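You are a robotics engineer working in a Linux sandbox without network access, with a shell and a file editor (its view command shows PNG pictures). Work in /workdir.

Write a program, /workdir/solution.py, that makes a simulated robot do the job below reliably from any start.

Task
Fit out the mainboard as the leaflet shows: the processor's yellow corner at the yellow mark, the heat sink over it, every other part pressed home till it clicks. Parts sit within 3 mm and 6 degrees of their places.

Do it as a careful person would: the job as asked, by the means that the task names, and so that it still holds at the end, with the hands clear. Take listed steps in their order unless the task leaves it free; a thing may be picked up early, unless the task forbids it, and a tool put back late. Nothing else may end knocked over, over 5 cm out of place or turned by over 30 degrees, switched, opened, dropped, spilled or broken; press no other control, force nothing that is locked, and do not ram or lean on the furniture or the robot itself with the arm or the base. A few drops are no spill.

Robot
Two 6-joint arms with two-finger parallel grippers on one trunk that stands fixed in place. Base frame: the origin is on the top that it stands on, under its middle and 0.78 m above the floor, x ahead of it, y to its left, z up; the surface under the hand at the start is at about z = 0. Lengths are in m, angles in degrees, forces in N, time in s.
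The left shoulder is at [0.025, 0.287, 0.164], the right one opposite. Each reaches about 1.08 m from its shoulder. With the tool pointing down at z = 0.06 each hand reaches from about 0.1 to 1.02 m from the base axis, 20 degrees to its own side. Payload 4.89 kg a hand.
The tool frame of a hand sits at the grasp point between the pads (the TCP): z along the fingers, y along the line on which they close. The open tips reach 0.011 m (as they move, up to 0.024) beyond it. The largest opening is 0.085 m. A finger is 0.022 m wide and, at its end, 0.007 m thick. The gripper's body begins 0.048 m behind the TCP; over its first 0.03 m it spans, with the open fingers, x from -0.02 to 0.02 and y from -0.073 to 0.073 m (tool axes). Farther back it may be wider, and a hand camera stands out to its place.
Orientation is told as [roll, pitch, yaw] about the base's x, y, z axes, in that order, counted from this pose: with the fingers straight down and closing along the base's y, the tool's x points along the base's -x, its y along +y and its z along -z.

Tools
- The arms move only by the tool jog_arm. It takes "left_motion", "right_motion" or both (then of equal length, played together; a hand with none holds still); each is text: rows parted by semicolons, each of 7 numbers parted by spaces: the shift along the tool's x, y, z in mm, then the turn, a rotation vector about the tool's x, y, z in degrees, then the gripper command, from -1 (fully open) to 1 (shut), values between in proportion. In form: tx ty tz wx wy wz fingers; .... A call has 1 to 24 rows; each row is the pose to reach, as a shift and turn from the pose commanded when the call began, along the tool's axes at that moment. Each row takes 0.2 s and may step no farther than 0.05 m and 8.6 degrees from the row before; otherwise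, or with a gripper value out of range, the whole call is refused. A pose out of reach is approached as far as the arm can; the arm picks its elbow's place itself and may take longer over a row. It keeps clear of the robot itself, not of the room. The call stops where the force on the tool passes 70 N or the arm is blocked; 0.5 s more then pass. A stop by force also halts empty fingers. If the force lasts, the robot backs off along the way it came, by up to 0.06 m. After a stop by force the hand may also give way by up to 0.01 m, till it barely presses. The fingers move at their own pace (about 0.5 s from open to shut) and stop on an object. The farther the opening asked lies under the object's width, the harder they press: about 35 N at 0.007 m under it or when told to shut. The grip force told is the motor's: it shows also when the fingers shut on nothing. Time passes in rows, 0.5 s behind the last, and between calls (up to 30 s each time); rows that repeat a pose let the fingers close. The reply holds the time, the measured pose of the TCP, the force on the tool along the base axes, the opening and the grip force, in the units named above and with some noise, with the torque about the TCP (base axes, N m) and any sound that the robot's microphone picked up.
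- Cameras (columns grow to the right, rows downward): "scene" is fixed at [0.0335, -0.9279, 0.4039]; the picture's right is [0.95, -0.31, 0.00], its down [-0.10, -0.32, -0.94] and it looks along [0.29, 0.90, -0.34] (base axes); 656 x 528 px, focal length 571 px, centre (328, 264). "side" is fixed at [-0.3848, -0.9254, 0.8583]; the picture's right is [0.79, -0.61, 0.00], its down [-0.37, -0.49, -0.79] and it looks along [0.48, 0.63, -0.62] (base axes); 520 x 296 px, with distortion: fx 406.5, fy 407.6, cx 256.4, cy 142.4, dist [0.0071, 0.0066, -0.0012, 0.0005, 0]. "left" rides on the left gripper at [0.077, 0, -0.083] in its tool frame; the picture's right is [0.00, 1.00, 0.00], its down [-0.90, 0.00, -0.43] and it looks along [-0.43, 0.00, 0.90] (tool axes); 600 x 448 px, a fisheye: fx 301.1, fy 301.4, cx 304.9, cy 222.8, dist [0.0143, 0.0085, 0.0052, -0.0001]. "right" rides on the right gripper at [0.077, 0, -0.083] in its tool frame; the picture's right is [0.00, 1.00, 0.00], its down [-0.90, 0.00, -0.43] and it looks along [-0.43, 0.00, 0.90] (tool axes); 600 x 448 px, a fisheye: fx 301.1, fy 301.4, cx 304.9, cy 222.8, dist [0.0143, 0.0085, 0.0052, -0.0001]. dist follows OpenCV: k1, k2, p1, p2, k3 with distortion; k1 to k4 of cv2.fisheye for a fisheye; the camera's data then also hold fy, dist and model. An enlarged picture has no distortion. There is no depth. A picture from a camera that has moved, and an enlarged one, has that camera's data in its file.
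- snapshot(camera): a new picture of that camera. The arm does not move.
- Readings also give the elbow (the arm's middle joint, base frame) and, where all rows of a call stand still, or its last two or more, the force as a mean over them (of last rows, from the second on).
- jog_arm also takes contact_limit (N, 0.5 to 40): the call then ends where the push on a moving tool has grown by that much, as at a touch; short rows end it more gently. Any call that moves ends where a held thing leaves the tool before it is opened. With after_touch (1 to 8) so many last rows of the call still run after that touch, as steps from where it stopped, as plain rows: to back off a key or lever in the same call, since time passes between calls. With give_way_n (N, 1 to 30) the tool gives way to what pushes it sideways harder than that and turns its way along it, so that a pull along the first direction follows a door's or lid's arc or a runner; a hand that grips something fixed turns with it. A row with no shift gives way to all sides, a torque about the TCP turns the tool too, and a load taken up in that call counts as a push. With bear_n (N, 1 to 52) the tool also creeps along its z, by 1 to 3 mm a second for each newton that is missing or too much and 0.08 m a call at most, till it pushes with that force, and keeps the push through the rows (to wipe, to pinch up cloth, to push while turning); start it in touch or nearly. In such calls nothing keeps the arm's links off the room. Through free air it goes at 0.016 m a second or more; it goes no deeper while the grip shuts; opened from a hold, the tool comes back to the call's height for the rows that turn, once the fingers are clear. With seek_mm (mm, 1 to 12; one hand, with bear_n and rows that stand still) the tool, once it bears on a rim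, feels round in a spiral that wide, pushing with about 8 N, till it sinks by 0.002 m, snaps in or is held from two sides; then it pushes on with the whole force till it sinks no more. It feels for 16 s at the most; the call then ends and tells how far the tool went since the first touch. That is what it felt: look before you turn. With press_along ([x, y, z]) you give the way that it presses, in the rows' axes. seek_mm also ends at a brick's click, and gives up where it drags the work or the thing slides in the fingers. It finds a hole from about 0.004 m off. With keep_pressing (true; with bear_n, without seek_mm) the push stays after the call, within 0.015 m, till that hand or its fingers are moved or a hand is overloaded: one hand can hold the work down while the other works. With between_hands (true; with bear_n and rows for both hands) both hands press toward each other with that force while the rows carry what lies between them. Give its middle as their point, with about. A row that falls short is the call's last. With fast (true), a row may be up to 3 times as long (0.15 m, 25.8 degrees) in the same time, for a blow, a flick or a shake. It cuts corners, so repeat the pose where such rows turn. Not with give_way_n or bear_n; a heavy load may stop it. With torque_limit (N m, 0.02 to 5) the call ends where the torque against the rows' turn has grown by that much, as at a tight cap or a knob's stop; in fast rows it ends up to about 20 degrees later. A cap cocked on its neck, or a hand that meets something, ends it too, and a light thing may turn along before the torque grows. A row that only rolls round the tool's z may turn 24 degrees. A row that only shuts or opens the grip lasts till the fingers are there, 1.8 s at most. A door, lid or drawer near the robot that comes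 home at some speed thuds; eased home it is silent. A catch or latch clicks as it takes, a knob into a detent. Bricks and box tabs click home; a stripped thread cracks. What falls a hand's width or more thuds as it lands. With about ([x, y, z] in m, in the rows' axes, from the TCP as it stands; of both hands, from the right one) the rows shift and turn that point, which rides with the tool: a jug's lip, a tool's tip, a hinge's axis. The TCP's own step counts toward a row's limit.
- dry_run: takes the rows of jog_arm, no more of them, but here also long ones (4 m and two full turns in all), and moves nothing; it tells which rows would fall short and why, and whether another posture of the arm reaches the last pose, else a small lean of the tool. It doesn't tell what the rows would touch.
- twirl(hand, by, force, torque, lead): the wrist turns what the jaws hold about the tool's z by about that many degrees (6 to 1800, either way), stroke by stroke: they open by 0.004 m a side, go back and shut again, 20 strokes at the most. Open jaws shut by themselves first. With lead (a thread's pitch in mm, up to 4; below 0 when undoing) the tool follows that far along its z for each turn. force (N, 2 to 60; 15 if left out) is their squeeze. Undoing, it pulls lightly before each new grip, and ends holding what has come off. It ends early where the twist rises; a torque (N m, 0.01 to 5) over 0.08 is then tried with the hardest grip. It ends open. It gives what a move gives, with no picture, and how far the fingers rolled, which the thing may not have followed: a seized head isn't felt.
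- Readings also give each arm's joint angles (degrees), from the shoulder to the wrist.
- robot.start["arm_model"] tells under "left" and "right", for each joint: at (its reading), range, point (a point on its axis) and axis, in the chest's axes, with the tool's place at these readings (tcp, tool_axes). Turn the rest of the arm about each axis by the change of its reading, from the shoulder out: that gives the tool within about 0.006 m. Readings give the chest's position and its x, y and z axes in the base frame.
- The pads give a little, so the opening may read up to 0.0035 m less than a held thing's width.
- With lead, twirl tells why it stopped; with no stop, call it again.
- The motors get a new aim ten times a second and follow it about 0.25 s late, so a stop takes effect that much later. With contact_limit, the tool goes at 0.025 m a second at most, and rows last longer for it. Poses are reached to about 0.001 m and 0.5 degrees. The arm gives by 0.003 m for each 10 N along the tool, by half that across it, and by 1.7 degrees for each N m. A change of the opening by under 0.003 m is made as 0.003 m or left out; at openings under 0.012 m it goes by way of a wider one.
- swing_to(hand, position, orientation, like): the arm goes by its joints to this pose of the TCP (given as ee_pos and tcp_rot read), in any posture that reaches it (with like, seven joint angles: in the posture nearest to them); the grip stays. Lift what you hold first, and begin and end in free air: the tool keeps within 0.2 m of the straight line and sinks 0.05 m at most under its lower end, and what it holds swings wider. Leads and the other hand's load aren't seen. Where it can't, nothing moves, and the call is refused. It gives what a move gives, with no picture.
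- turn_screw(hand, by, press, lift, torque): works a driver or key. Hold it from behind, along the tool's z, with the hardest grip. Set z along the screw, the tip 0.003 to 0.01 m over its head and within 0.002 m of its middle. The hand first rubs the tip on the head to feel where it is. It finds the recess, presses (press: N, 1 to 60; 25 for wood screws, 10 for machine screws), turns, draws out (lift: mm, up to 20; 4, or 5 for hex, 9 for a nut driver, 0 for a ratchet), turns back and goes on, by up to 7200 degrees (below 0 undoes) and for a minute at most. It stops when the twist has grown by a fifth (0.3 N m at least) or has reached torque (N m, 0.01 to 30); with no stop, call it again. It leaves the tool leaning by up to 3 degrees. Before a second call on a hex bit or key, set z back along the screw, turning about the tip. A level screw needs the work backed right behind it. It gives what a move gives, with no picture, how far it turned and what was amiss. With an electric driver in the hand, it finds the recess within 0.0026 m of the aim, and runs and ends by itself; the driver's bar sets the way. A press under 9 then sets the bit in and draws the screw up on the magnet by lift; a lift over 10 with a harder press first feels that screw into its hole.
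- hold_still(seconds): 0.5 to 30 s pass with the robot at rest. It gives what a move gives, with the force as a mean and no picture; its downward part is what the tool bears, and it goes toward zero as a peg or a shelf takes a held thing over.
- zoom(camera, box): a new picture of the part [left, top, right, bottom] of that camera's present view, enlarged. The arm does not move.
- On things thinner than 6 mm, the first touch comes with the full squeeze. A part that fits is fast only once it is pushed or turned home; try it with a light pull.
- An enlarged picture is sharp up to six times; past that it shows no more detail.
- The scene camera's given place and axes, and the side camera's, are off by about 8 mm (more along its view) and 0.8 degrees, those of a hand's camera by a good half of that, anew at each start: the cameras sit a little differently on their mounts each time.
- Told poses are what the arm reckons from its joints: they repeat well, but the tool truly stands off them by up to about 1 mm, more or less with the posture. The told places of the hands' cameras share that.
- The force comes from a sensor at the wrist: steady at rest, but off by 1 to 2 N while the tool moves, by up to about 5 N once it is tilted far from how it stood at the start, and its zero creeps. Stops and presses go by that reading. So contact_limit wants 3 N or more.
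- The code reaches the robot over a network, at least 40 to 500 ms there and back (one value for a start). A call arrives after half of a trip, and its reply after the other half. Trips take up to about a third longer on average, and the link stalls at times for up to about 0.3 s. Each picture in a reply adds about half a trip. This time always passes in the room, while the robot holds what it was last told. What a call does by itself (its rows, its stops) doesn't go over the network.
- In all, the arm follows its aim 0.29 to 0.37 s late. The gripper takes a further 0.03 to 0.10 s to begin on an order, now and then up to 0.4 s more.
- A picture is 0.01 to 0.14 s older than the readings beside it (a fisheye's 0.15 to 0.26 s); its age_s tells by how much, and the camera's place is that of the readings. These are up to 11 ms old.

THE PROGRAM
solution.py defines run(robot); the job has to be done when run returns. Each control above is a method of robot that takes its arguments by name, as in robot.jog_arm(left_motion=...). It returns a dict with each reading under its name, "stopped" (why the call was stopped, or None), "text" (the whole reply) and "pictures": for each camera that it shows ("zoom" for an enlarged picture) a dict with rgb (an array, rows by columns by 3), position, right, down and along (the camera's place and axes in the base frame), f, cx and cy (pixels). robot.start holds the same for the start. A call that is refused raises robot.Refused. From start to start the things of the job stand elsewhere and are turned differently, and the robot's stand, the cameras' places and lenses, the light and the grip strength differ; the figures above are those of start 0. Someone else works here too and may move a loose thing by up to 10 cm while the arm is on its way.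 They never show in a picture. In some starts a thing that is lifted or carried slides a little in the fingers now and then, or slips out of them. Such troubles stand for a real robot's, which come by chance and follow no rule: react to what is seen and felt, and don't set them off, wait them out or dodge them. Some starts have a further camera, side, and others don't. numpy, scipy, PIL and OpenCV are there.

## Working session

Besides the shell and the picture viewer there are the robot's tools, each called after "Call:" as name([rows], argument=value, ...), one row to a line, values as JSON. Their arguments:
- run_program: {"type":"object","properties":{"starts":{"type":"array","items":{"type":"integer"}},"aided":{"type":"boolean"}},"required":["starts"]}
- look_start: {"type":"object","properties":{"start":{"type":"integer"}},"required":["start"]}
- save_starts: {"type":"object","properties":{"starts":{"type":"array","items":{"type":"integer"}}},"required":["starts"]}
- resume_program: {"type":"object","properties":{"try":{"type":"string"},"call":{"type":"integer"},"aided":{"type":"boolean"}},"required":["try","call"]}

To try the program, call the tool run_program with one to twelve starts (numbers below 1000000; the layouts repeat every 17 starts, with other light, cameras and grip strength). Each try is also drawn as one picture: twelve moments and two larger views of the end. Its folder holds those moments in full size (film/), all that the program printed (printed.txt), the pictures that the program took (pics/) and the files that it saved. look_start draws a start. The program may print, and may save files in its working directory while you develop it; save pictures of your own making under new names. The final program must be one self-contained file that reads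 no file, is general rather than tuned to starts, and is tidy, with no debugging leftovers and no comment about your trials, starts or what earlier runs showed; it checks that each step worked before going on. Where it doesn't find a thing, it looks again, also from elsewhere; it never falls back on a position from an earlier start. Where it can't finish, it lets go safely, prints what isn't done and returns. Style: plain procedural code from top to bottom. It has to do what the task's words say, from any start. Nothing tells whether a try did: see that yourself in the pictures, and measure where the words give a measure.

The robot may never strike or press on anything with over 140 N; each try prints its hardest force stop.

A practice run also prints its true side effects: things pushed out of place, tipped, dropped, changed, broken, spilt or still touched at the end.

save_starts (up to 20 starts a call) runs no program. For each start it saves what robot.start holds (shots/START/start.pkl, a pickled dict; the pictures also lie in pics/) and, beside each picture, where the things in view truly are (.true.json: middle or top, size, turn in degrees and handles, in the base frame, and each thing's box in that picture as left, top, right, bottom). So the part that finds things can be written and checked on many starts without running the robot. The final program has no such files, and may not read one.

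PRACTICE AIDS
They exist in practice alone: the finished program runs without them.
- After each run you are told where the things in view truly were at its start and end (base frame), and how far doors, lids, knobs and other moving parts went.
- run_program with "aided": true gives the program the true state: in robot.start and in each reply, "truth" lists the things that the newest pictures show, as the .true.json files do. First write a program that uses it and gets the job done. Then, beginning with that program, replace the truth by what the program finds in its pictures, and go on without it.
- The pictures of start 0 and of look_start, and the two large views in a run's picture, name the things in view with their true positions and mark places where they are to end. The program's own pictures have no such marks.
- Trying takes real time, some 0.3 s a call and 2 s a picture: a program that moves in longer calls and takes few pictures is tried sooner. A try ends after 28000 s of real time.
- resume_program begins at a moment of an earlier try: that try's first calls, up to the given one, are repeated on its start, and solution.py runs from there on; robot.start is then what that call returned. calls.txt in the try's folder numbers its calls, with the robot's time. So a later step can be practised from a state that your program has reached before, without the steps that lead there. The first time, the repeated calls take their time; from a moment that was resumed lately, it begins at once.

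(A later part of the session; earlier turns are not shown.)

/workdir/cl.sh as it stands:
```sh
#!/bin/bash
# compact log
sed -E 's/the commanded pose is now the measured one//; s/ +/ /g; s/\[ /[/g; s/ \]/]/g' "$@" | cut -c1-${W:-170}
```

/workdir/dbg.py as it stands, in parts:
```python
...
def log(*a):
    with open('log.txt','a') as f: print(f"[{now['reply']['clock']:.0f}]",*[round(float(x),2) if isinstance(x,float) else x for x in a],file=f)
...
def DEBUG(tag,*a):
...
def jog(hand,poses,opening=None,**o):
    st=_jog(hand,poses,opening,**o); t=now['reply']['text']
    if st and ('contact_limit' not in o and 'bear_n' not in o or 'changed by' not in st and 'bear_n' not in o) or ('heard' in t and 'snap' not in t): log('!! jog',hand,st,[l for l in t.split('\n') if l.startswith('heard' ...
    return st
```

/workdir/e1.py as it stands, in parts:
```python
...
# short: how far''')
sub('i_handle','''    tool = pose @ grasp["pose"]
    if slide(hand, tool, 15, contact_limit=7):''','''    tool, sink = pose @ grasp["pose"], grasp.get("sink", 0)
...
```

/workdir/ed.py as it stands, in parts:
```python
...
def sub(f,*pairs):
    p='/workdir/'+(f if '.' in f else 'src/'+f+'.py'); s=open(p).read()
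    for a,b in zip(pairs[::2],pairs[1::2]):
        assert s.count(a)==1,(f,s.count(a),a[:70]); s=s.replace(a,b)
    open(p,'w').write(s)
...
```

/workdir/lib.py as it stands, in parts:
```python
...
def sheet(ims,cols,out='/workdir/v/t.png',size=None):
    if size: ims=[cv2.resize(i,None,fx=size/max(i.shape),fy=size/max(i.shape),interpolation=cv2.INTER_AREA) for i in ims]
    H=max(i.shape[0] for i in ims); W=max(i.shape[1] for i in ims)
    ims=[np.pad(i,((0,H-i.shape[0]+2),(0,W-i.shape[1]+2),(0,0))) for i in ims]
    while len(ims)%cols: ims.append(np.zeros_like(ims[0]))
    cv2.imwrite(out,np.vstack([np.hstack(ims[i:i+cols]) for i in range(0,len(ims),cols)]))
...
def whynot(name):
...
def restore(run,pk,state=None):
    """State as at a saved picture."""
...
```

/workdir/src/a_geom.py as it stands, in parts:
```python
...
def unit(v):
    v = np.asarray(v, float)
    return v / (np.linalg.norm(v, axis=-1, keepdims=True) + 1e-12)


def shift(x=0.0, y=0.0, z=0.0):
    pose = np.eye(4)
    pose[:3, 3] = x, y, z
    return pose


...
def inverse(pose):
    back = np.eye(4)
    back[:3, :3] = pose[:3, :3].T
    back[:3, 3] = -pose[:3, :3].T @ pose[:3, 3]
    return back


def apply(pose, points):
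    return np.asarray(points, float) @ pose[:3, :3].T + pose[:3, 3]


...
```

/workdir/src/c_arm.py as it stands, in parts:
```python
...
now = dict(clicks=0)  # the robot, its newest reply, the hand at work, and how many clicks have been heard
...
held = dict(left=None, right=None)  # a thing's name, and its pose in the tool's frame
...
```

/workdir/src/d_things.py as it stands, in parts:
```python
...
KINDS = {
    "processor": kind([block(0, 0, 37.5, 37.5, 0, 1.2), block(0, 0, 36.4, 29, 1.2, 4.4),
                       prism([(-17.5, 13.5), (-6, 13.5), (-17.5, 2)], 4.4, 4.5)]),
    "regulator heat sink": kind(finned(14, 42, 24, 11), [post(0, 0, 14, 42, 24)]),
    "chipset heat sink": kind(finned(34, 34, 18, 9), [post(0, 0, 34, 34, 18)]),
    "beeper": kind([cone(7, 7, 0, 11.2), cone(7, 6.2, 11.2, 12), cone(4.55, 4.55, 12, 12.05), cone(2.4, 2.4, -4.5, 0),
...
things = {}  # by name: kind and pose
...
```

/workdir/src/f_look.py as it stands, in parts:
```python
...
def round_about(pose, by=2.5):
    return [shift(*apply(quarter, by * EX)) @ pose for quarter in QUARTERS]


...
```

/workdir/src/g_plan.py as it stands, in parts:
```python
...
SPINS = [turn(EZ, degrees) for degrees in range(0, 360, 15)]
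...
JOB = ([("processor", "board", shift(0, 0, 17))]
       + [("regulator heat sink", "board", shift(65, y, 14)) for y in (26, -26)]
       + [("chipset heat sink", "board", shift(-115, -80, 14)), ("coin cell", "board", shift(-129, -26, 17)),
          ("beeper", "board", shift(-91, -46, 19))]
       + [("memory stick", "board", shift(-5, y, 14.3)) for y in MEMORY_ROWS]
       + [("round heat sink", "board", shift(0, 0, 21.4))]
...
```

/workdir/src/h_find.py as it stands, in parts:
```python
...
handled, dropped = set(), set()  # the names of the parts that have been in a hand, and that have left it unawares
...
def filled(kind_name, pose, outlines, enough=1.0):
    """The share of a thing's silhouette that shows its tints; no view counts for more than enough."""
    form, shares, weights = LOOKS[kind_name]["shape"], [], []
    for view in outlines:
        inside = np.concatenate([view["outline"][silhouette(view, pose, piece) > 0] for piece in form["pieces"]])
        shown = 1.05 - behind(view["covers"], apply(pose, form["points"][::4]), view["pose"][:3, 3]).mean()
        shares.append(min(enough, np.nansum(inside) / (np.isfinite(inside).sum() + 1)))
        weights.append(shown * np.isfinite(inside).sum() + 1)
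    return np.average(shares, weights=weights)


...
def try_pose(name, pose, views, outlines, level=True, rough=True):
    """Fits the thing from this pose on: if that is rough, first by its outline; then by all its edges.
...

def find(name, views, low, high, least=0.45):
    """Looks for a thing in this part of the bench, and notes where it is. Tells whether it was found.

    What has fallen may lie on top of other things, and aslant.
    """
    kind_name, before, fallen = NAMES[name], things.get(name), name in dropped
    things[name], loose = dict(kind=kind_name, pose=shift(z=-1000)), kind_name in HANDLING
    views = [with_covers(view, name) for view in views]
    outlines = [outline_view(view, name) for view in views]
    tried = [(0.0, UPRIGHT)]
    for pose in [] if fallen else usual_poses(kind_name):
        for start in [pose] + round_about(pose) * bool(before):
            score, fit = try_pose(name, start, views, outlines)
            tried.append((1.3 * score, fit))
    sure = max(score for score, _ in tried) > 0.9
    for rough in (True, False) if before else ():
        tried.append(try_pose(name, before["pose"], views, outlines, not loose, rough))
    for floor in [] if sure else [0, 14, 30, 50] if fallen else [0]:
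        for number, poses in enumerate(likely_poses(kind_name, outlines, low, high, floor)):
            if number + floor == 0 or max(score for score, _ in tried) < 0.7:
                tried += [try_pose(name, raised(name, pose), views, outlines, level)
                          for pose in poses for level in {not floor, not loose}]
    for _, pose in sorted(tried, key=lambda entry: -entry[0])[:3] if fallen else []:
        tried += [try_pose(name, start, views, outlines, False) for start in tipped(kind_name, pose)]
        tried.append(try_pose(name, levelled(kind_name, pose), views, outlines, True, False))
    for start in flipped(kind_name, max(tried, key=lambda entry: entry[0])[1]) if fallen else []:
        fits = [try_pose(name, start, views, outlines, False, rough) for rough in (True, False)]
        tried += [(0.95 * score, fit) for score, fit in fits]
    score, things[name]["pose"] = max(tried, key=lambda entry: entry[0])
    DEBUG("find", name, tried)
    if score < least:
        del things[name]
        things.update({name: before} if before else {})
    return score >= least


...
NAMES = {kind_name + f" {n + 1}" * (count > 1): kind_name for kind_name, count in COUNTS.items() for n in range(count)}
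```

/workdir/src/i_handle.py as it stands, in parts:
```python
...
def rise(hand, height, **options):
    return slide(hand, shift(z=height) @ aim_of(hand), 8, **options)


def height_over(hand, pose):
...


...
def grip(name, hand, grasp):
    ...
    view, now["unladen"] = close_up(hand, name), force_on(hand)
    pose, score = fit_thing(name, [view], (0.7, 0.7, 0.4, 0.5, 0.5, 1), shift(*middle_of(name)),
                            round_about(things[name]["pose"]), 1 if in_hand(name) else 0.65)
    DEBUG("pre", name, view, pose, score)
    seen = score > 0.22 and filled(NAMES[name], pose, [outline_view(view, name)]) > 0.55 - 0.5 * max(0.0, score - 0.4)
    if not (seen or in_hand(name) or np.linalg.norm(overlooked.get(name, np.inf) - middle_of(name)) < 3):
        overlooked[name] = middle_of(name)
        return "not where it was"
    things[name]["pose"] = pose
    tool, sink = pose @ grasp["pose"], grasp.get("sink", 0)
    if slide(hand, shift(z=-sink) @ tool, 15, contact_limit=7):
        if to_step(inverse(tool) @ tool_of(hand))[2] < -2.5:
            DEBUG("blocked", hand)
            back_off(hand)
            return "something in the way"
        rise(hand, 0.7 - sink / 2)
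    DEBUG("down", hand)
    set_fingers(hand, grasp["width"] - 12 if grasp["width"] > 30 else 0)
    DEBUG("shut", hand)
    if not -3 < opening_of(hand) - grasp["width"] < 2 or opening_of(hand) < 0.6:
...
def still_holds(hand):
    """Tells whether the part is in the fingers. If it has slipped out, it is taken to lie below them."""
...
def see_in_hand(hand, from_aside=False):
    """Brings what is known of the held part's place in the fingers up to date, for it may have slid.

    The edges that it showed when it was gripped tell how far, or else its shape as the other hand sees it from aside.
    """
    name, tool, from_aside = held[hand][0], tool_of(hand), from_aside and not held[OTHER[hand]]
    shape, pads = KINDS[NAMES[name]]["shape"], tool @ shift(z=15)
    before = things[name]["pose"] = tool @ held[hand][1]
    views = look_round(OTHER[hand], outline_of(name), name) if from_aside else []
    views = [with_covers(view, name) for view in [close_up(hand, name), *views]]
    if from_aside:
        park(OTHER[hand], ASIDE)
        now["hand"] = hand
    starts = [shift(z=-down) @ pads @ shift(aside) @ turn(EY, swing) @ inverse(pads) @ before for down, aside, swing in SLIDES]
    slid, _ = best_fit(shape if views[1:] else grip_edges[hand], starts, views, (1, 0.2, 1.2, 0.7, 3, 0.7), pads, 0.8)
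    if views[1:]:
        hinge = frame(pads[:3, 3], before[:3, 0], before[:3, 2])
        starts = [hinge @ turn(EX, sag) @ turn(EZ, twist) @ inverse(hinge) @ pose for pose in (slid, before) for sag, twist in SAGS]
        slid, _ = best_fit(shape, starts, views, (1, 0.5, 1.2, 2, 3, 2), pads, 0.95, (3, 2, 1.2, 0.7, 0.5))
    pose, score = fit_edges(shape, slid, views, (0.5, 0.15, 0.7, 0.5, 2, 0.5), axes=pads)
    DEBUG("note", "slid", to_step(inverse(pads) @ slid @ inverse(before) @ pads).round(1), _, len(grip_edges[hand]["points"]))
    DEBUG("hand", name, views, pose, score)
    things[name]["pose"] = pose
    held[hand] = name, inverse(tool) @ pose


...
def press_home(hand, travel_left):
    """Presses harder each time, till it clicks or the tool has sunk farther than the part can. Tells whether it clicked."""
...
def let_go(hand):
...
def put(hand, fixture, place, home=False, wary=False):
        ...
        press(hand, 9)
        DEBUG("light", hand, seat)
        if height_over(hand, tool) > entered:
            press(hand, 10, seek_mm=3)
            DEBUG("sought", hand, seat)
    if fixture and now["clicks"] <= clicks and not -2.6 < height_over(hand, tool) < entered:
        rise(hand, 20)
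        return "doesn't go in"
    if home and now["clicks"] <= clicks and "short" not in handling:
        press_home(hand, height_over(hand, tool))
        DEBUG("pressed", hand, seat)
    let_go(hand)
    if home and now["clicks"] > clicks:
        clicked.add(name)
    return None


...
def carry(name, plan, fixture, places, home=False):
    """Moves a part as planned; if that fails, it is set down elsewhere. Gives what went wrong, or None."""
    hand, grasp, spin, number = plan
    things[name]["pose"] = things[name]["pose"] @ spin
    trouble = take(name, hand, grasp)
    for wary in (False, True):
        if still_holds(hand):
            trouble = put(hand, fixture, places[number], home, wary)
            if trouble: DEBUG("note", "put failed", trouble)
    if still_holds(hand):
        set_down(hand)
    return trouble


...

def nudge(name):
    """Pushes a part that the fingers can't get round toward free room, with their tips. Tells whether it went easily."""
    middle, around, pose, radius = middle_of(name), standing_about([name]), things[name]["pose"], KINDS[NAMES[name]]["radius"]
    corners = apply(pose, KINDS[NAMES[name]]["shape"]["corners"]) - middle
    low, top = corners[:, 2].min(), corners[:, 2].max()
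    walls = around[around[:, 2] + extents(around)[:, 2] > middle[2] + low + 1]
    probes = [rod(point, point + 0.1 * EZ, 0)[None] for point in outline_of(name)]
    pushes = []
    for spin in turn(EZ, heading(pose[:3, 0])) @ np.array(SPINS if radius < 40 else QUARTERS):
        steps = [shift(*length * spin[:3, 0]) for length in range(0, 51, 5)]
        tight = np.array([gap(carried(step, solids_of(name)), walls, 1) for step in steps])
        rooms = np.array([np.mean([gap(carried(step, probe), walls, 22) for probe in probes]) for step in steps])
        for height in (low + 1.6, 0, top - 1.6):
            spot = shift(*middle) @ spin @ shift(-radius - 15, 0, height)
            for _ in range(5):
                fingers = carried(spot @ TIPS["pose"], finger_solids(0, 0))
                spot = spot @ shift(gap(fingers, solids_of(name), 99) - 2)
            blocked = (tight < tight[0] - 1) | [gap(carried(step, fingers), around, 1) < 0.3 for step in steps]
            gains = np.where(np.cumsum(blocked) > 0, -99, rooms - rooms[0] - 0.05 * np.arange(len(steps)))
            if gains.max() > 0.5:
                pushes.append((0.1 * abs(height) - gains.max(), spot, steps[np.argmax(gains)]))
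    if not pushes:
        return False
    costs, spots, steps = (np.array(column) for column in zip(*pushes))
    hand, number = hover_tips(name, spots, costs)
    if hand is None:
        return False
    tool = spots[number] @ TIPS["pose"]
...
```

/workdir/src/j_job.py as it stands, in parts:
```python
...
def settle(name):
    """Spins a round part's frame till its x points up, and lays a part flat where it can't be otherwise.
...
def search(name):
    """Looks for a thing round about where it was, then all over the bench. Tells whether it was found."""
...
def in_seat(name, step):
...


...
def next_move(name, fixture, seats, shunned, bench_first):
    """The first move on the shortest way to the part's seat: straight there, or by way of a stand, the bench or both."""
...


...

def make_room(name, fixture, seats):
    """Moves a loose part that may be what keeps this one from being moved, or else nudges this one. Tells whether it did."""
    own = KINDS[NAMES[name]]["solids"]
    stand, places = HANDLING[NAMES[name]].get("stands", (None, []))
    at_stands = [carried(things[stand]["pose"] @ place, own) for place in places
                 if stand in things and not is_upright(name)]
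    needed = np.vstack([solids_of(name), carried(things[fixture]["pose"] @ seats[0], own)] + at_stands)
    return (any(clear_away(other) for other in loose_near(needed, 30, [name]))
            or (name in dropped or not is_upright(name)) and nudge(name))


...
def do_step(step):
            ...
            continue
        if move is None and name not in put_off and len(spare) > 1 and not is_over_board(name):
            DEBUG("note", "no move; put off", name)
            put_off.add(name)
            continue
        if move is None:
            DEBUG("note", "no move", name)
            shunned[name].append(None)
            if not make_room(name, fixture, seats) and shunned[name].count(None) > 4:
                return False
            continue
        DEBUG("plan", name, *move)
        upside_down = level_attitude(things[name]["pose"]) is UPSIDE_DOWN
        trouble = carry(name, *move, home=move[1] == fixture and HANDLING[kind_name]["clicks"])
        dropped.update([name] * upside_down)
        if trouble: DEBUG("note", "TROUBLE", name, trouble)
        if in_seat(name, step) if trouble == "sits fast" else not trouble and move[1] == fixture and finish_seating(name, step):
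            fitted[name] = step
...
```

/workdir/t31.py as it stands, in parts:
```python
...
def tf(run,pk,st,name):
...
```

View /workdir/v/t.png

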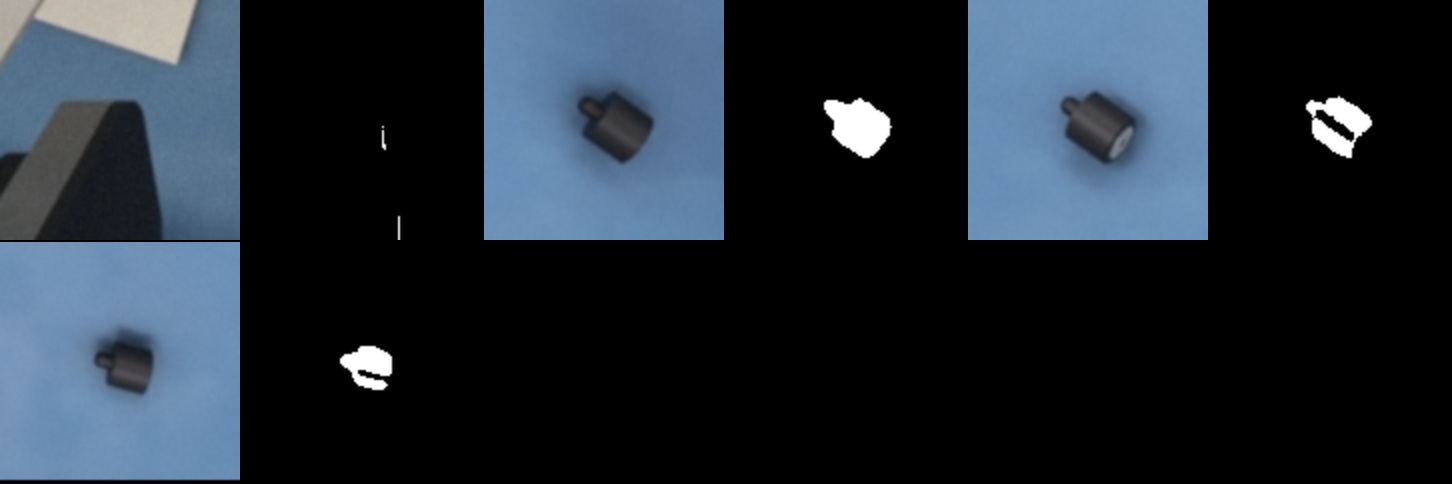

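```bash
cd /workdir && cp -r src bak/c14a && cat ed.py && python3 - <<'E'
exec(open('ed.py').read())
sub('h_find','''        shares.append(min(enough, np.nansum(inside) / (np.isfinite(inside).sum() + 1)))''',
'''        shares.append(min(enough, np.nansum(inside) / (max(np.isfinite(inside).sum(), 0.4 * len(inside)) + 1)))''')
sub('h_find','''    for pose in [] if fallen else usual_poses(kind_name):
        for start in [pose] + round_about(pose) * bool(before):
            score, fit = try_pose(name, start, views, outlines)
            tried.append((1.3 * score, fit))
    sure = max(score for score, _ in tried) > 0.9
''','''    for pose in usual_poses(kind_name):
        for start in [pose] + round_about(pose) * bool(before):
            score, fit = try_pose(name, start, views, outlines)
            tried.append((score if fallen else 1.3 * score, fit))
    sure = not fallen and max(score for score, _ in tried) > 0.9
''')
sub('h_find','''    score, things[name]["pose"] = max(tried, key=lambda entry: entry[0])
''','''    for start in in_sight_lines(kind_name, max(tried, key=lambda entry: entry[0])[1], views) if fallen else []:
        tried += [try_pose(name, start, views, outlines, level, False) for level in (True, False)]
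    score, things[name]["pose"] = max(tried, key=lambda entry: entry[0])
''')
sub('h_find','''def find(name, views''','''def in_sight_lines(kind_name, pose, views):
    """The pose shifted a little to and from the cameras, so that it still fits one picture at a time."""
    middle = apply(pose, KINDS[kind_name]["middle"])
    return [shift(*by * unit(view["pose"][:3, 3] - middle)) @ pose
            for view in best_views(views, ball(middle, 5), 2) for by in (-4, -2, 2, 4)]


def find(name, views''')
E
cat > t34.py <<'E'
exec(open('t31.py').read().split("if __name__")[0])
up=usual_poses
ims=tf('038_start102','117_close',5,'beeper')+tf('038_start102','118_close',5,'beeper')
usual_poses=lambda k:[]
ims+=tf('038_start102','118_close',5,'beeper')
sheet(ims,3,size=400)
E
python3 t34.py
```

```text
import sys
def sub(f,*pairs):
    p='/workdir/'+(f if '.' in f else 'src/'+f+'.py'); s=open(p).read()
    for a,b in zip(pairs[::2],pairs[1::2]):
        assert s.count(a)==1,(f,s.count(a),a[:70]); s=s.replace(a,b)
    open(p,'w').write(s)
def redef(f,name,new):
    import re
    p='/workdir/'+(f if '.' in f else 'src/'+f+'.py'); s=open(p).read()
    m=re.search(r'^def '+name+r'\(.*?(?=^\S|\Z)(?<=\n)',s[0:],re.S|re.M)
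    i=s.index('def '+name+'(',m.start()); j=re.search(r'\n(?=[^\s])|\Z',s[i+4:]).end()+i+4
    tail=s[j:]
    s=s[:i]+new.strip('\n')+('\n\n\n' if tail and new.strip() else '\n' if new.strip() else '')+tail
    open(p,'w').write(s)
   0.66 [ 391.1 -355.6   17.9] [ 0. -0.  1.]
   0.66 [ 391.1 -355.6   17.9] [ 0. -0.  1.]
   0.64 [ 391.  -355.6   17.9] [-0.  0.  1.]
   0.63 [ 391.  -355.6   17.9] [-0.  0.  1.]
   0.63 [ 391.  -355.6   17.9] [ 0. -0.  1.]
   level 0.66 [ 391.1 -355.6   17.9]
038_start102 117_close True [ 391.1 -355.6   17.9] up [ 0. -0.  1.] x [-0.19  0.98  0.  ]
   1.05 [ 390.8 -355.6   17.9] [ 0. -0.  1.]
   1.05 [ 390.8 -355.6   17.9] [-0.  0.  1.]
   1.05 [ 390.8 -355.6   17.9] [-0.  0.  1.]
   1.05 [ 390.8 -355.6   17.9] [ 0. -0.  1.]
   1.05 [ 390.8 -355.6   17.9] [-0.  0.  1.]
   level 1.05 [ 390.8 -355.6   17.9]
038_start102 118_close True [ 390.8 -355.6   17.9] up [ 0. -0.  1.] x [-0.37  0.93  0.  ]
   0.99 [ 390.8 -355.7   17.5] [-0. -0.  1.]
   0.98 [ 390.8 -355.6   18.1] [-0. -0.  1.]
   0.96 [ 390.7 -355.5   18.2] [-0. -0.  1.]
   0.91 [ 391.  -355.6   17.5] [-0. -0.  1.]
   0.90 [ 390.8 -355.5   18.1] [-0. -0.  1.]
   level 0.99 [ 390.8 -355.7   17.5]
038_start102 118_close True [ 390.8 -355.7   17.5] up [-0. -0.  1.] x [0.97 0.23 0.  ]
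```

```bash
cd /workdir && python3 - <<'E'
exec(open('ed.py').read())
sub('h_find','''    for start in in_sight_lines(kind_name, max(tried, key=lambda entry: entry[0])[1], views) if fallen else []:
        tried += [try_pose(name, start, views, outlines, level, False) for level in (True, False)]
''','''    if loose and before and not sure:
        starts = in_sight_lines(kind_name, max(tried, key=lambda entry: entry[0])[1], views)
        tried += [try_pose(name, start, views, outlines, False, False) for start in starts]
''')
E
python3 t34.py | grep 038
cat > t35.py <<'E'
exec(open('lib.py').read())
VERB=False
for pk in ('125_close','126_close'):
    restore('038_start102',pk,5); name='beeper'; settle(name); dropped.add(name)
    whynot(name)
    step=JOB[5]; seats=step[2]@np.array(SPINS)
    for n in range(3):
        t=time.time(); m=next_move(name,'board',seats,[None]*n,False)
        print(n,m and (m[0][0],m[0][1]['way'],m[0][1]['cost'],m[1]),'%.0fs'%(time.time()-t))
E
python3 t35.py
```

```text
038_start102 117_close True [ 391.1 -355.6   17.9] up [ 0. -0.  1.] x [-0.19  0.98  0.  ]
038_start102 118_close True [ 390.8 -355.6   17.9] up [ 0. -0.  1.] x [-0.37  0.93  0.  ]
038_start102 118_close True [ 390.8 -355.6   18.1] up [-0. -0.  1.] x [0.79 0.62 0.  ]
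beeper [307. -56.  21.] up [ 0.98  0.   -0.21] z [ 0.04 -0.98 -0.21] lowest 12.7 {'board': -0.3, 'chipset heat sink': 2.7}
    right [(-0.6, 20, (1, -105, 0), 11), (-0.6, 20, (1, -105, 1), 11), (-0.7, 20, (1, -105, 0), 11)] ways ok []
    left [(-0.6, 20, (1, -105, 0), 11), (-0.6, 20, (1, -105, 1), 11), (-0.7, 20, (1, -105, 0), 11)] ways ok []
0 None 6s
1 ('right', (1, -105, 1), np.float64(3.0505424646515467), None) 6s
2 ('right', (1, -105, 1), np.float64(3.0505424646515467), None) 6s
beeper [307. -63.  19.] up [1. 0. 0.] z [ 0.02 -1.    0.  ] lowest 12.4 {'board': -0.0, 'chipset heat sink': 2.4}
    right [(-4.1, 20, (2, 0, 0), 0), (-4.1, 20, (2, 0, 1), 0), (-4.1, 20, (2, -15, 0), 1)] ways ok []
    left [(-4.1, 20, (2, 0, 0), 0), (-4.1, 20, (2, 0, 1), 0), (-4.1, 20, (2, -15, 0), 1)] ways ok []
0 None 6s
1 None 7s
2 None 7s
```

```bash
cd /workdir && grep -H "note nudge" runs/0[23]*/log.txt | ./cl.sh | awk '{print $1, $(NF-3),$(NF-2),$(NF-1),$NF}' | head -40; grep -h "_pre_" runs/03[348]*/log.txt | python3 -c "
import sys,re,numpy as np
v=[]
for l in sys.stdin:
    m=re.search(r'pre_(\D+).* moved \[([^\]]*)\]',l); x=[float(a) for a in m[2].split()]; v.append((np.hypot(x[0],x[1]),l.strip()[:170]))
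print(len(v),np.percentile([a for a,_ in v],(50,90,95,99)))
for a,l in sorted(v)[-14:]: print(re.sub(' +',' ',l))
"
```

```text
runs/025_start24/log.txt:[1417] [3.88 14.49 0.] -1.4
runs/025_start29/log.txt:[453] [-24.15 -6.47 0.] -17.68
runs/025_start29/log.txt:[934] [-38.97 -22.5 0.] -22.48
runs/030_start10/log.txt:[878] [-35. -0.06 0.] -10.24
runs/030_start10/log.txt:[1012] [-11.23 -16.55 0.] -13.59
runs/030_start10/log.txt:[1036] [-18.89 -16.38 0.] -15.1
runs/030_start10/log.txt:[1691] [-18.66 -16.64 0.] -9.48
runs/030_start10/log.txt:[1722] [-14.85 -13.39 0.] -13.67
runs/030_start10/log.txt:[1836] [-10.88 -16.78 0.] -14.83
runs/030_start10/log.txt:[1860] [-18.59 -16.72 0.] -15.77
runs/030_start33/log.txt:[1491] [-0.44 -9.99 0.] -1.29
runs/031_start39/log.txt:[416] [13.28 -48.2 0.] -9.04
runs/031_start42/log.txt:[1388] [12.39 8.45 0.] -1.96
runs/031_start42/log.txt:[1415] [9.19 -11.86 0.] -1.97
runs/031_start42/log.txt:[1442] [12.75 -7.9 0.] -1.79
runs/031_start43/log.txt:[418] [-9.47 -11.64 0.] -0.36
runs/033_start46/log.txt:[504] [-24.17 -6.39 0.] -9.1
runs/033_start46/log.txt:[1668] [-35.27 -18.86 0.] -9.78
runs/034_start52/log.txt:[1026] [-44.91 2.89 0.] -6.83
runs/038_start102/log.txt:[1031] [0.43 -9.99 0.] -0.68
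831 [0.28284271 0.60827625 0.78102497 1.26203405]
[226] 024_pre_processor moved [ 0.9 -0.6 0. 0. -0. -0.2] score 0.79 TRUE- [ 0.1 0. -0.1] tilt 0
[405] 046_pre_chipset moved [-1.1 -0.1 0.1 0.1 -0.1 0.1] score 0.71 TRUE- [ 1.1 -0.4 -0.1] tilt 0
[2169] 209_pre_yellowcard moved [-1.1 0.3 -0. -0. -0.1 -0.4] score 0.41
[1793] 214_pre_bluecard moved [ 1.2 -0.3 -0.1 0.2 0.3 0.2] score 0.59
[198] 024_pre_processor moved [ 1.2 -0.3 0.1 0. 0. -0.1] score 0.77 TRUE- [-0.8 0.3 -0.1] tilt 0
[2088] 222_pre_bluecard moved [ 0.9 0.9 -0.5 -0.1 0.4 0.1] score 0.66 TRUE- [-0.3 -1.6 -0.9] tilt 90
[1174] 146_pre_pin4 moved [ 1.3 -0.5 0.2 -0.1 0.1 0. ] score 0.59 TRUE- [-1.2 0.6 -0.2] tilt 90
[214] 024_pre_processor moved [-0.9 1.3 -0.2 0. 0. -0. ] score 0.76 TRUE- [ 1. -1.6 0.1] tilt 0
[950] 090_pre_coincell moved [-1.2 1.1 0. 0. -0. 0. ] score 0.67 TRUE- [ 1.6 -0.7 -1. ] tilt 0
[792] 092_pre_beeper moved [-0.4 -1.8 -0. -0.1 -0. -0. ] score 0.76 TRUE- [-0.2 -0.1 -0.5] tilt 0
[973] 119_pre_beeper moved [-1.2 -2.1 -0. -0. -0. -0.1] score 0.62 TRUE- [-0.8 1.6 1.9] tilt 0
[1343] 167_pre_yellowcard moved [-2.8 0.1 -0.1 -0.1 0.2 0.1] score 0.54
[1432] 174_pre_bluecard moved [-2.8 1. -0.2 -0.4 0.2 0.5] score 0.60
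[1110] 126_pre_stick2 moved [-0. 3.1 -0.2 -0.1 0.1 0.8] score 0.38 TRUE- [-0.1 -1.2 -1.4] tilt 45
```

```bash
cd /workdir && python3 - <<'E'
exec(open('ed.py').read())
sub('i_handle','''    The edges that it showed when it was gripped tell how far, or else its shape as the other hand sees it from aside.
    """''','''    The edges that it showed when it was gripped tell how far, or else its shape as the other hand sees it from aside.
    Tells whether it was made out.
    """''',
'''    things[name]["pose"] = pose
    held[hand] = name, inverse(tool) @ pose
''','''    things[name]["pose"] = pose
    held[hand] = name, inverse(tool) @ pose
    return score > 0.3
''',
'''    if home and now["clicks"] <= clicks and "short" not in handling:
        press_home(hand, height_over(hand, tool))
        DEBUG("pressed", hand, seat)
    let_go(hand)
''','''    if home and now["clicks"] <= clicks and "short" not in handling and not press_home(hand, height_over(hand, tool)):
        DEBUG("pressed", hand, seat)
        if still_holds(hand) and not (see_in_hand(hand) and in_seat(name, (NAMES[name], fixture, place))):
            rise(hand, 20)
            return "has turned in the fingers"
    if not still_holds(hand):
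        return "slipped out"
    let_go(hand)
''',
'''    for wary in (False, True):
        if still_holds(hand):
''','''    for wary in (False, True):
        if still_holds(hand) and trouble != "has turned in the fingers":
''',
'''def nudge(name):
    """Pushes a part that the fingers can't get round toward free room, with their tips. Tells whether it went easily."""
''','''def nudge(name, least_gain):
    """Pushes a part that the fingers can't get round toward free room, with their tips, if it gains that much room.

    Tells whether it went easily.
    """
''','gains.max() > 0.5:','gains.max() > least_gain:')
sub('j_job','def make_room(name, fixture, seats):','def make_room(name, fixture, seats, least_gain):','and nudge(name))','and nudge(name, least_gain))',
'''            if not make_room(name, fixture, seats) and shunned[name].count(None) > 4:
''','''            stuck = shunned[name].count(None)
            if not make_room(name, fixture, seats, 4 if stuck < 3 else 0.5) and stuck > 4:
''')
sub('dbg.py',"""    if st and ('contact_limit'""","""    if 'bear_n' in o and o['bear_n']>30 and 'snap' in t: log('CLICK',o['bear_n'])
    if st and ('contact_limit'""")
E
grep -h "_hand_" runs/03[348]*/log.txt | python3 -c "
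import sys,re,numpy as np,collections
v=collections.defaultdict(list)
for l in sys.stdin:
    m=re.search(r'hand_([a-z]+).* score (\S+)',l); v[m[1]].append(float(m[2]))
for k in v: print(k,len(v[k]),np.percentile(v[k],(0,2,10,50)))
"; grep -B6 -A12 -h "pressed.*\[[^]]*-[89]\.[0-9] " runs/034*/log.txt | ./cl.sh | head -60
```

```text
processor 32 [0.56   0.5972 0.643  0.73  ]
regulator 128 [0.28   0.5578 0.697  0.75  ]
chipset 43 [0.48   0.4968 0.562  0.76  ]
beeper 70 [0.5    0.5138 0.59   0.66  ]
coincell 29 [0.16   0.3168 0.512  0.66  ]
stick 112 [0.38   0.4022 0.48   0.55  ]
round 27 [0.41   0.4256 0.45   0.49  ]
pin 248 [0.22 0.38 0.53 0.62]
fan 26 [0.54  0.545 0.565 0.61 ]
yellowcard 34 [0.36   0.4524 0.563  0.66  ]
bluecard 41 [0.24  0.288 0.43  0.54 ]
[1231] note slid [0. 0. -0.1 -0. -0.1 0.] 0.54 1399
[1231] 154_hand_pin4 moved [-0.1 -0. 0. 0. 0.1 -0.] score 0.69 TRUE- [0.2 0. 0.7] tilt 0 before TRUE- [0.2 -0. 0.8] tilt 0
[1236] touch [355.4 -9.7 65.5] F [1.4 0.4 -0.1] w 13.6 touch [-0.5 0.2 6.3 0.1 0.2 -0.1]
[1238] press [355.4 -9.7 64.2] F [-0.9 -1.3 8.5] w 13.6 
[1238] light [355.4 -9.7 64.2] F [-0.9 -1.3 8.5] w 13.6 [-0.5 0.3 5. 0.2 0.2 -0.1]
[1240] press [355.3 -9.9 57.] F [-3. -0.9 27.3] w 13.6 heard: snap 
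[1240] pressed [355.3 -9.9 57.] F [-3. -0.9 27.3] w 13.6 heard: snap [-0.5 0.3 -2.2 -0.1 -0. -0.2]
[1241] open [355.3 -10. 56.9] F [0.3 0.5 0.3] w 24.0 
[1243] note mending right [-0.84 -1.92 11.59 0. 0. 0.]
[1248] 155_seated_pin4 moved [0.2 0. 1.9 -0. 0.2 0.1] score 0.69 TRUE- [-0.5 -0.3 0.3] tilt 0
[1248] note offset [0.23 -0.57 -0.33 0.06 0.07 0.]
[1248] note DONE push pin
[1255] 156_close_fan 2 [0.97, 0.97, 0.97] at [574.4 -355.5 7.5] up [0. 0. 1.] x [-1. -0.02 0.] TRUE- [-0.4 0.5 0.5] tilt 0
[1255] == PLAN fan right (1, 0, 1) cost 1.02 to round heat sink [0. 0. 30. 0. 0. 180.] cpu 186
[1258] 157_pre_fan moved [-0. 0.2 -0.2 -0. 0.1 0.] score 0.69 TRUE- [-0.4 0.3 0.7] tilt 0
[1262] down [575. -354.6 24.1] F [0.6 0.6 0.5] w 64.4 
[1263] shut [575. -354.6 24.4] F [0.4 -0.1 0.9] w 50.0 
[1265] lifted [574.7 -354.7 49.2] F [1.1 0.4 0.] w 50.0 
[1269] 159_seat_round moved [0.4 0.5 0.1 0. -0. -0.] score 0.58 TRUE- [-0.2 -0. 0.2] tilt 0
```

```bash
cd /workdir && python3 - <<'E'
exec(open('ed.py').read())
sub('i_handle','''        if still_holds(hand) and not (see_in_hand(hand) and in_seat(name, (NAMES[name], fixture, place))):
            rise(hand, 20)
''','''        may_turn = handling["turns"] is SPINS and still_holds(hand)
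        if may_turn and not (see_in_hand(hand) and in_seat(name, (NAMES[name], fixture, place))):
            rise(hand, 20)
''')
E
cat src/a_geom.py; awk 'length>120 && !/DEBUG/ {n[FILENAME]++} END{for(f in n) print f,n[f]}' src/*.py
```

```text
"""Fits out the mainboard as its leaflet shows.

Lengths are in mm, angles in degrees, poses are 4 x 4 matrices in the base frame.
"""
from functools import cache
from itertools import product

import cv2
import numpy as np
from scipy.optimize import least_squares
from scipy.spatial import ConvexHull, cKDTree
from scipy.spatial.transform import Rotation

# ---------------------------------------------------------------- poses

EX, EY, EZ = np.eye(3)


def unit(v):
    v = np.asarray(v, float)
    return v / (np.linalg.norm(v, axis=-1, keepdims=True) + 1e-12)


def shift(x=0.0, y=0.0, z=0.0):
    pose = np.eye(4)
    pose[:3, 3] = x, y, z
    return pose


def turn(axis, degrees):
    pose = np.eye(4)
    pose[:3, :3] = Rotation.from_rotvec(unit(axis) * degrees, degrees=True).as_matrix()
    return pose


def frame(origin, x_axis, z_axis):
    """The pose with this z axis, and its x axis as near to the given one as can be."""
    z = unit(z_axis)
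    x = unit(x_axis - z * (z @ x_axis))
    pose = shift(*origin)
    pose[:3, :3] = np.column_stack([x, np.cross(z, x), z])
    return pose


def inverse(pose):
    back = np.eye(4)
    back[:3, :3] = pose[:3, :3].T
    back[:3, 3] = -pose[:3, :3].T @ pose[:3, 3]
    return back


def apply(pose, points):
    return np.asarray(points, float) @ pose[:3, :3].T + pose[:3, 3]


def from_step(step):
    """The pose for a shift (mm) and a rotation vector (degrees)."""
    pose = shift(*step[:3])
    pose[:3, :3] = Rotation.from_rotvec(step[3:], degrees=True).as_matrix()
    return pose


def to_step(pose):
    return np.r_[pose[:3, 3], Rotation.from_matrix(pose[:3, :3]).as_rotvec(degrees=True)]


def angle_between(a, b):
    return np.degrees(np.arccos(np.clip(unit(a) @ unit(b), -1, 1)))


def heading(v):
    return np.degrees(np.arctan2(v[1], v[0]))


def wrapped(degrees, period=360.0):
    return (degrees + period / 2) % period - period / 2


# ---------------------------------------------------------------- shapes made of convex pieces


def box(x0, x1, y0, y1, z0, z1):
    return np.array([[x, y, z] for x in (x0, x1) for y in (y0, y1) for z in (z0, z1)], float)


def block(x, y, length, width, z0, z1):
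    return box(x - length / 2, x + length / 2, y - width / 2, y + width / 2, z0, z1)


def cone(r0, r1, z0, z1, x=0.0, y=0.0, sides=24):
    a = np.arange(sides) * 2 * np.pi / sides
    return np.vstack([np.c_[x + r * np.cos(a), y + r * np.sin(a), np.full(sides, z)] for r, z in ((r0, z0), (r1, z1))])


def prism(outline, z0, z1):
    return np.array([[x, y, z] for x, y in outline for z in (z0, z1)], float)


def make_shape(pieces, spacing=1.0):
    """Lists each convex piece's planes, and points along its edges with the normals of the two faces there."""
    corners = np.vstack(pieces)
    planes, rows, first = [], [], 0
    for number, piece in enumerate(pieces):
        hull = ConvexHull(piece)
        planes.append(np.unique(hull.equations.round(5), axis=0))
        for a, neighbours in enumerate(hull.neighbors):
            for k, b in enumerate(neighbours):
                n1, n2 = hull.equations[a, :3], hull.equations[b, :3]
                if b > a and n1 @ n2 < 0.9999:
                    i, j = np.delete(hull.simplices[a], k)
                    count = max(1, round(np.linalg.norm(piece[i] - piece[j]) / spacing))
                    rows += [[first + i, first + j, (n + 0.5) / count, number, *n1, *n2] for n in range(count)]
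        first += len(piece)
    rows = np.array(rows)
    ends, share = rows[:, :2].astype(int), rows[:, 2:3]
    start, stop = corners[ends[:, 0]], corners[ends[:, 1]]
    return dict(pieces=pieces, corners=corners, planes=planes, ends=ends, share=share, piece=rows[:, 3].astype(int),
                points=start + share * (stop - start), along=unit(stop - start), n1=rows[:, 4:7], n2=rows[:, 7:10])


def entry_depth(planes, origins, rays):
    """How far along each ray it enters a convex piece; infinite where it misses."""
    slope = rays @ planes[:, :3].T
    height = origins @ planes[:, :3].T + planes[:, 3]
    t = -height / np.where(np.abs(slope) < 1e-9, 1e-9, slope)
    enter = np.where(slope < 0, t, -np.inf).max(axis=1)
    leave = np.where(slope > -1e-9, t, np.inf).min(axis=1)
    return np.where((enter < leave) & (leave > 0), enter, np.inf)


def hidden(shape, pose, points, eye):
    """Which of these points the shape hides from the eye."""
    back = inverse(pose)
    points, eye = apply(back, points), apply(back, eye)
    blocked = np.zeros(len(points), bool)
    for planes in shape["planes"]:
        blocked |= entry_depth(planes, points, eye - points) < 1
    return blocked
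src/g_plan.py 12
src/h_calib.py 3
src/e_move.py 2
src/d_things.py 8
src/b_fit.py 2
src/h_find.py 13
src/f_look.py 6
src/j_job.py 9
src/c_arm.py 4
src/i_handle.py 14
```

```bash
cd /workdir && grep -n "DEBUG" src/*.py | grep -vE "^\S+:[0-9]+:\s*DEBUG\(" ; awk 'length>120 && !/DEBUG/ {print FILENAME":"FNR":"$0}' src/*.py | sed 's/^src\///' | cut -c1-60 | wc -l
```

```text
src/i_handle.py:279:            if trouble: DEBUG("note", "put failed", trouble)
src/j_job.py:295:        if trouble: DEBUG("note", "TROUBLE", name, trouble)
73
```

```bash
cd /workdir && cp -r src bak/c14b && awk 'length>120 && !/DEBUG/ {print substr(FILENAME,5,3)":"FNR":"$0}' src/*.py
```

```text
b_f:51:    chosen = np.flatnonzero((crease | (facing1 * facing2 < 0)) & (np.abs(np.sum(shape["along"] * to_eye, axis=1)) < 0.97))
b_f:63:    eye, (ways, beside) = apply(back, view["pose"][:3, 3]), (rays(view, pixels[:, ::-1] + s * along) @ pose[:3, :3] for s in (0, 1))
c_a:59:    nearest = np.clip((solids[:, :3] - sight[:3]) @ sight[9:12], -sight[14], sight[14])[:, None] * sight[9:12] + sight[:3]
c_a:60:    solids = solids[np.linalg.norm(solids[:, :3] - nearest, axis=1) < np.linalg.norm(solids[:, 12:], axis=1) * 1.5 + sight[15]]
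c_a:136:        joint, knuckle = np.array([0, side * (outer + 24), root - 10]), np.array([0, side * (52 + wide / 7), -64 - wide / 4])
c_a:137:        solids += [*carried(frame(joint, EX, knuckle - joint), solid(-17, 17, -10, 10, 0, np.linalg.norm(knuckle - joint) + 9))]
d_t:53:                 box(-12.6, -0.8, front - 16, front, 19.7, 36)], tab=tab, top=top, front=front, bare=(rear + 10, cooler / 2 + 13),
d_t:72:TRAY_WELLS = [(100, y, 11.4, 11.4, 8, 17.2, 3.35) for y in (4, -32, -68, -104)] + [(100, -143.8, 12.1, 12.1, 8, 14.6, 3.27)]
d_t:88:    "memory stick": kind([block(0, 0, 133, 1.3, 0, 9), box(-66.5, -46.3, -2.6, 2.6, 9, 35.6), box(-46.3, 66.5, -2.6, 2.6, 9, 35.6)]
d_t:91:    "round heat sink": kind([prism([(u * p, v * q) for u, v in CORNERS for p, q in ((48, 43), (46.5, 46.5), (43, 48))], 0, 3),
d_t:110:    "tray": fixture_kind([plate(45.5, -68, 155, 200)], TRAY_WELLS, [post(0, 0, 28, 28, 14.8), post(0, -58, 14, 14, 14.8)]),
d_t:117:ROOM = np.array([solid(-150, 1200, -1500, 1200, -50, 0), solid(-45, 45, -45, 45, 0, 130, 10), solid(-90, -90, 0, 0, 0, 450, 45),
d_t:119:NEXT_STATION = np.array([solid(150, 800, -1500, -585, 0, 130), solid(520, 800, -1500, -640, 0, 300)])  # y from the board
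d_t:151:    return np.vstack([ROOM, next_station, grown(FOOT, OWN_ROOM), on_bench(but)] + [LEAFLET_ZONE] * ("leaflet" not in things))
e_m:49:    marks = np.linspace(0, run[-1], int(run[-1]) + 2)[1:-1] if run[-1] < 2 else np.linspace(0.5, run[-1] - 0.5, int(run[-1]) + 1)
e_m:119:    """Takes the tool through free air to a goal from which it can go on to these poses. Gives why it didn't, or None."""
f_l:17:    picture = call("zoom", camera=hand, box=[float(n) for n in (*(middle - half), *(middle + half))])["pictures"]["zoom"]
f_l:18:    return dict(rgb=picture["rgb"], pose=wide["pose"], f=picture["f"], centre=np.array([picture["cx"], picture["cy"]]) - 0.5,
f_l:38:    """The best pose, with its score, of a shape fitted from the first of these poses on and, with less favour, from the rest."""
f_l:73:        if effort < best[0] and gap(carried(tool, working_end(hand)), around) > 12 and arm_room(hand, tool, around) > 14:
f_l:81:    """A list with an enlarged picture of these points from this pose of the tool; empty if the hand doesn't get there."""
f_l:93:        tools = (viewpoint(hand, points, distance + radius, name, sides) for distance in nearest + np.array([0, 65, 165]))
g_p:27:                found += [dict(pose=axes @ way @ shift(offset, 0, depth - tip_ahead(width)) @ side, width=width, cost=cost,
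g_p:37:            + pinches((-6.2, front + 1, top + 6), EY, 2, (8.8, 6), range(-180, 180, 10), range(0, 8), range(-9, 10), drawback=3)
g_p:41:               pinches((0, y, (foot + top) / 2), EZ, top - foot, (10, 0.8), (0, 180), (1.5, 2.5, 5, 8), up=EX, drawback=drawback)])
g_p:75:                         + [grasp for x in (-52, 0, 52) for depth, drawback in ((1.9, 1.6), (2.5, 1), (5, 1)) for grasp in
g_p:88:    "yellow card": dict(turns=[np.eye(4)], entry=7.7, clicks=True, short=5.5, lean=72, grasps=card_pinches("yellow card"),
g_p:159:    awkward = {hand: 0.8 * (hand != now["hand"]) + 1.5 * is_across(hand, starts[0]) + 0.5 * shunned.count(hand) for hand in HANDS}
g_p:161:               for grasp in handling["grasps"] for hand in HANDS if (failures := shunned.count((hand, grasp["way"]))) < 2]
g_p:169:        first, start, wrist = cheapest_reach(hand, grasp, starts, at_start, around[hand], joints_of(hand)[5], known_starts,
g_p:183:    spots.sort(key=lambda spot: np.linalg.norm(spot - middle_of(name)) + 1.2 * np.linalg.norm(spot - middle_of("board")))
g_p:234:        places = [shift(z=height) @ pose for pose in resting_poses(name, [turn(EY, tilt) @ quarter for quarter in QUARTERS])]
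g_p:262:    takings = [(grasp["cost"] + cheapest_reach(hand, grasp, pose, lean_costs(pose, grasp, 62, 0), around, 0, {}, -0.8)[0], hand, grasp)
g_p:284:    """A hand and a grasp by which to hold out a card with another stuck to it, its pose then, and a grasp of the other; or None."""
h_c:13:    """Marked spots in the picture as it would be from straight above: places on the grid, descriptions, pixels; or None."""
h_c:32:            if best.distance < 0.7 * second.distance and np.linalg.norm(places[best.queryIdx] - other[0][best.trainIdx]) < 120:
h_c:74:OPEN_PADS = make_shape([np.array([[x, side * y, z] for x, z in PAD_OUTLINE for y in (42.5, 49)]) for side in (-1, 1)], 0.7)
h_f:6:PALETTE = [("mat", MAT), ("mat", (45, 68, 92)), ("black", (35, 37, 41)), ("black", (55, 57, 60)), ("grey", (96, 101, 107)),
h_f:9:           ("blue", (55, 95, 165)), ("blue", (65, 82, 165)), ("blue", (50, 62, 101)), ("red", (150, 62, 58)), ("red", (66, 40, 42)),
h_f:55:    "push pin": look("orange", [cone(7, 7, 10, 24, sides=12), cone(5.5, 5.5, 0, 10, sides=12)], (ON_SIDE, UPSIDE_DOWN), "pale"),
h_f:58:    "beeper": look("black", [cone(7, 7, 0, 12, sides=12), cone(2.4, 2.4, -5.5, 0, sides=8)], (ON_SIDE, UPSIDE_DOWN), "pale"),
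h_f:70:    return [attitude for attitude in LOOKS[things[name]["kind"]]["attitudes"] if attitude[2, 2] > -0.5 and attitude is not LEANING]
h_f:123:                tints[area] = np.where(np.isin(tints[area], own), TINTS.index("mat") * (thing["kind"] in FIXTURES), tints[area])
h_f:171:        for yaw in np.arange(-LOOKS[kind_name]["swing"], LOOKS[kind_name]["swing"], 30 if radius < 28 else 15 if radius < 60 else 7.5):
h_f:185:        places.append([shift(*spots[best[n]], floor) @ poses[n] for n in np.argsort(-values)[:12] if values[n] > 0.75 * values.max()])
h_f:191:    """How well a loose part may be in this pose: not sunk into the bench or a plate, not inside a thing, not in the air."""
h_f:234:    """How many of a thing's marks these views show in their places. A flat mark on the side turned away doesn't count."""
h_f:258:    pose, score = fit_edges(KINDS[kind_name]["shape"], pose, views, free * [1, 1, 1, 2, 2, 2], (1.5 * size, 1.2, grain), shift(*centre))
h_f:269:            if np.linalg.norm(apply(pose, KINDS[kind_name]["middle"]) - taken, axis=1).min() > 8] if fixture in things else []
h_f:281:    return [shift(*middle) @ turn(spin[:3, 0], tilt) @ shift(*-middle) @ pose for spin in SPINS[::3] for tilt in (20, 45)]
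i_h:6:overlooked = {}  # by name: where a part wasn't made out when it was to be gripped; if it is found there again, it is there
i_h:9:          + [(down, 0, swing) for down in (0, 3) for swing in (23, -23, 31, -31)])  # how a part may slide in the fingers
i_h:10:SAGS = [(sag, twist) for sag in np.arange(0, 10, 1.5) for twist in (0, 2, -2)]  # how a card may sag from a pinch of its bracket
i_h:88:    grip_width[hand], grip_edges[hand] = opening_of(hand), edges_on(KINDS[NAMES[name]]["shape"], things[name]["pose"], view)
i_h:140:    starts = [shift(z=-down) @ pads @ shift(aside) @ turn(EY, swing) @ inverse(pads) @ before for down, aside, swing in SLIDES]
i_h:144:        starts = [hinge @ turn(EX, sag) @ turn(EZ, twist) @ inverse(hinge) @ pose for pose in (slid, before) for sag, twist in SAGS]
i_h:173:    """Presses harder each time, till it clicks or the tool has sunk farther than the part can. Tells whether it clicked."""
i_h:194:    """Brings the held part over its place on a fixture or on the bench, and looks at both. Gives what went wrong, or None."""
i_h:200:    if fixture and not (see_fixture(hand, fixture, placed_on(fixture, place)[0, :3, 3]) or fixture == "board" or followed):
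i_h:201:        return hover(hand, fixture, place, from_aside, True) if follow(fixture) and still_holds(hand) else "its place is gone"
i_h:205:    if gap(carried(lowest, finger_solids(*[grip_width[hand]] * 2)), around) < -1.5 or arm_room(hand, lowest, around) < -4:
i_h:309:    """Pulls the card in this hand away from the one in the other hand, twisting it to and fro. Tells whether it came free."""
i_h:355:        number = cheapest_reach(hand, TIPS, shift(z=1) @ spots, costs, all_round(hand, [name]), joints_of(hand)[5], {})[1]
i_h:392:    middle, around, pose, radius = middle_of(name), standing_about([name]), things[name]["pose"], KINDS[NAMES[name]]["radius"]
j_j:77:    views = look_round(nearer_hand(centre), patch, name, 3, 230) if attempt else changes_since(best_views(first_views, patch, 4))
j_j:105:    """Makes sure of where a fixture is, and tells whether it is there. What stands on it is taken to have moved with it."""
j_j:132:    return min((to_step(off @ other) for other in HANDLING[kind_name]["turns"]), key=lambda step: np.linalg.norm(step[3:]))
j_j:167:    """The first move on a way to the part's seat with these stops: a plan, the fixture and the places on it; or None."""
j_j:185:        drawbacks += 2.0 * (apart[..., :3, :3].max(axis=(2, 3)).min(axis=0) < 0.1) + 1.0 * (apart[0, :, :3, 3].max(axis=1) < 30)
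j_j:190:    """The first move on the shortest way to the part's seat: straight there, or by way of a stand, the bench or both."""
j_j:227:    """Moves a loose part that may be what keeps this one from being moved, or else nudges this one. Tells whether it did."""
j_j:265:        name = min(spare, key=lambda name: (name not in things, name in put_off, len(shunned[name]) // 2, name not in dropped,
j_j:296:        if in_seat(name, step) if trouble == "sits fast" else not trouble and move[1] == fixture and finish_seating(name, step):
```

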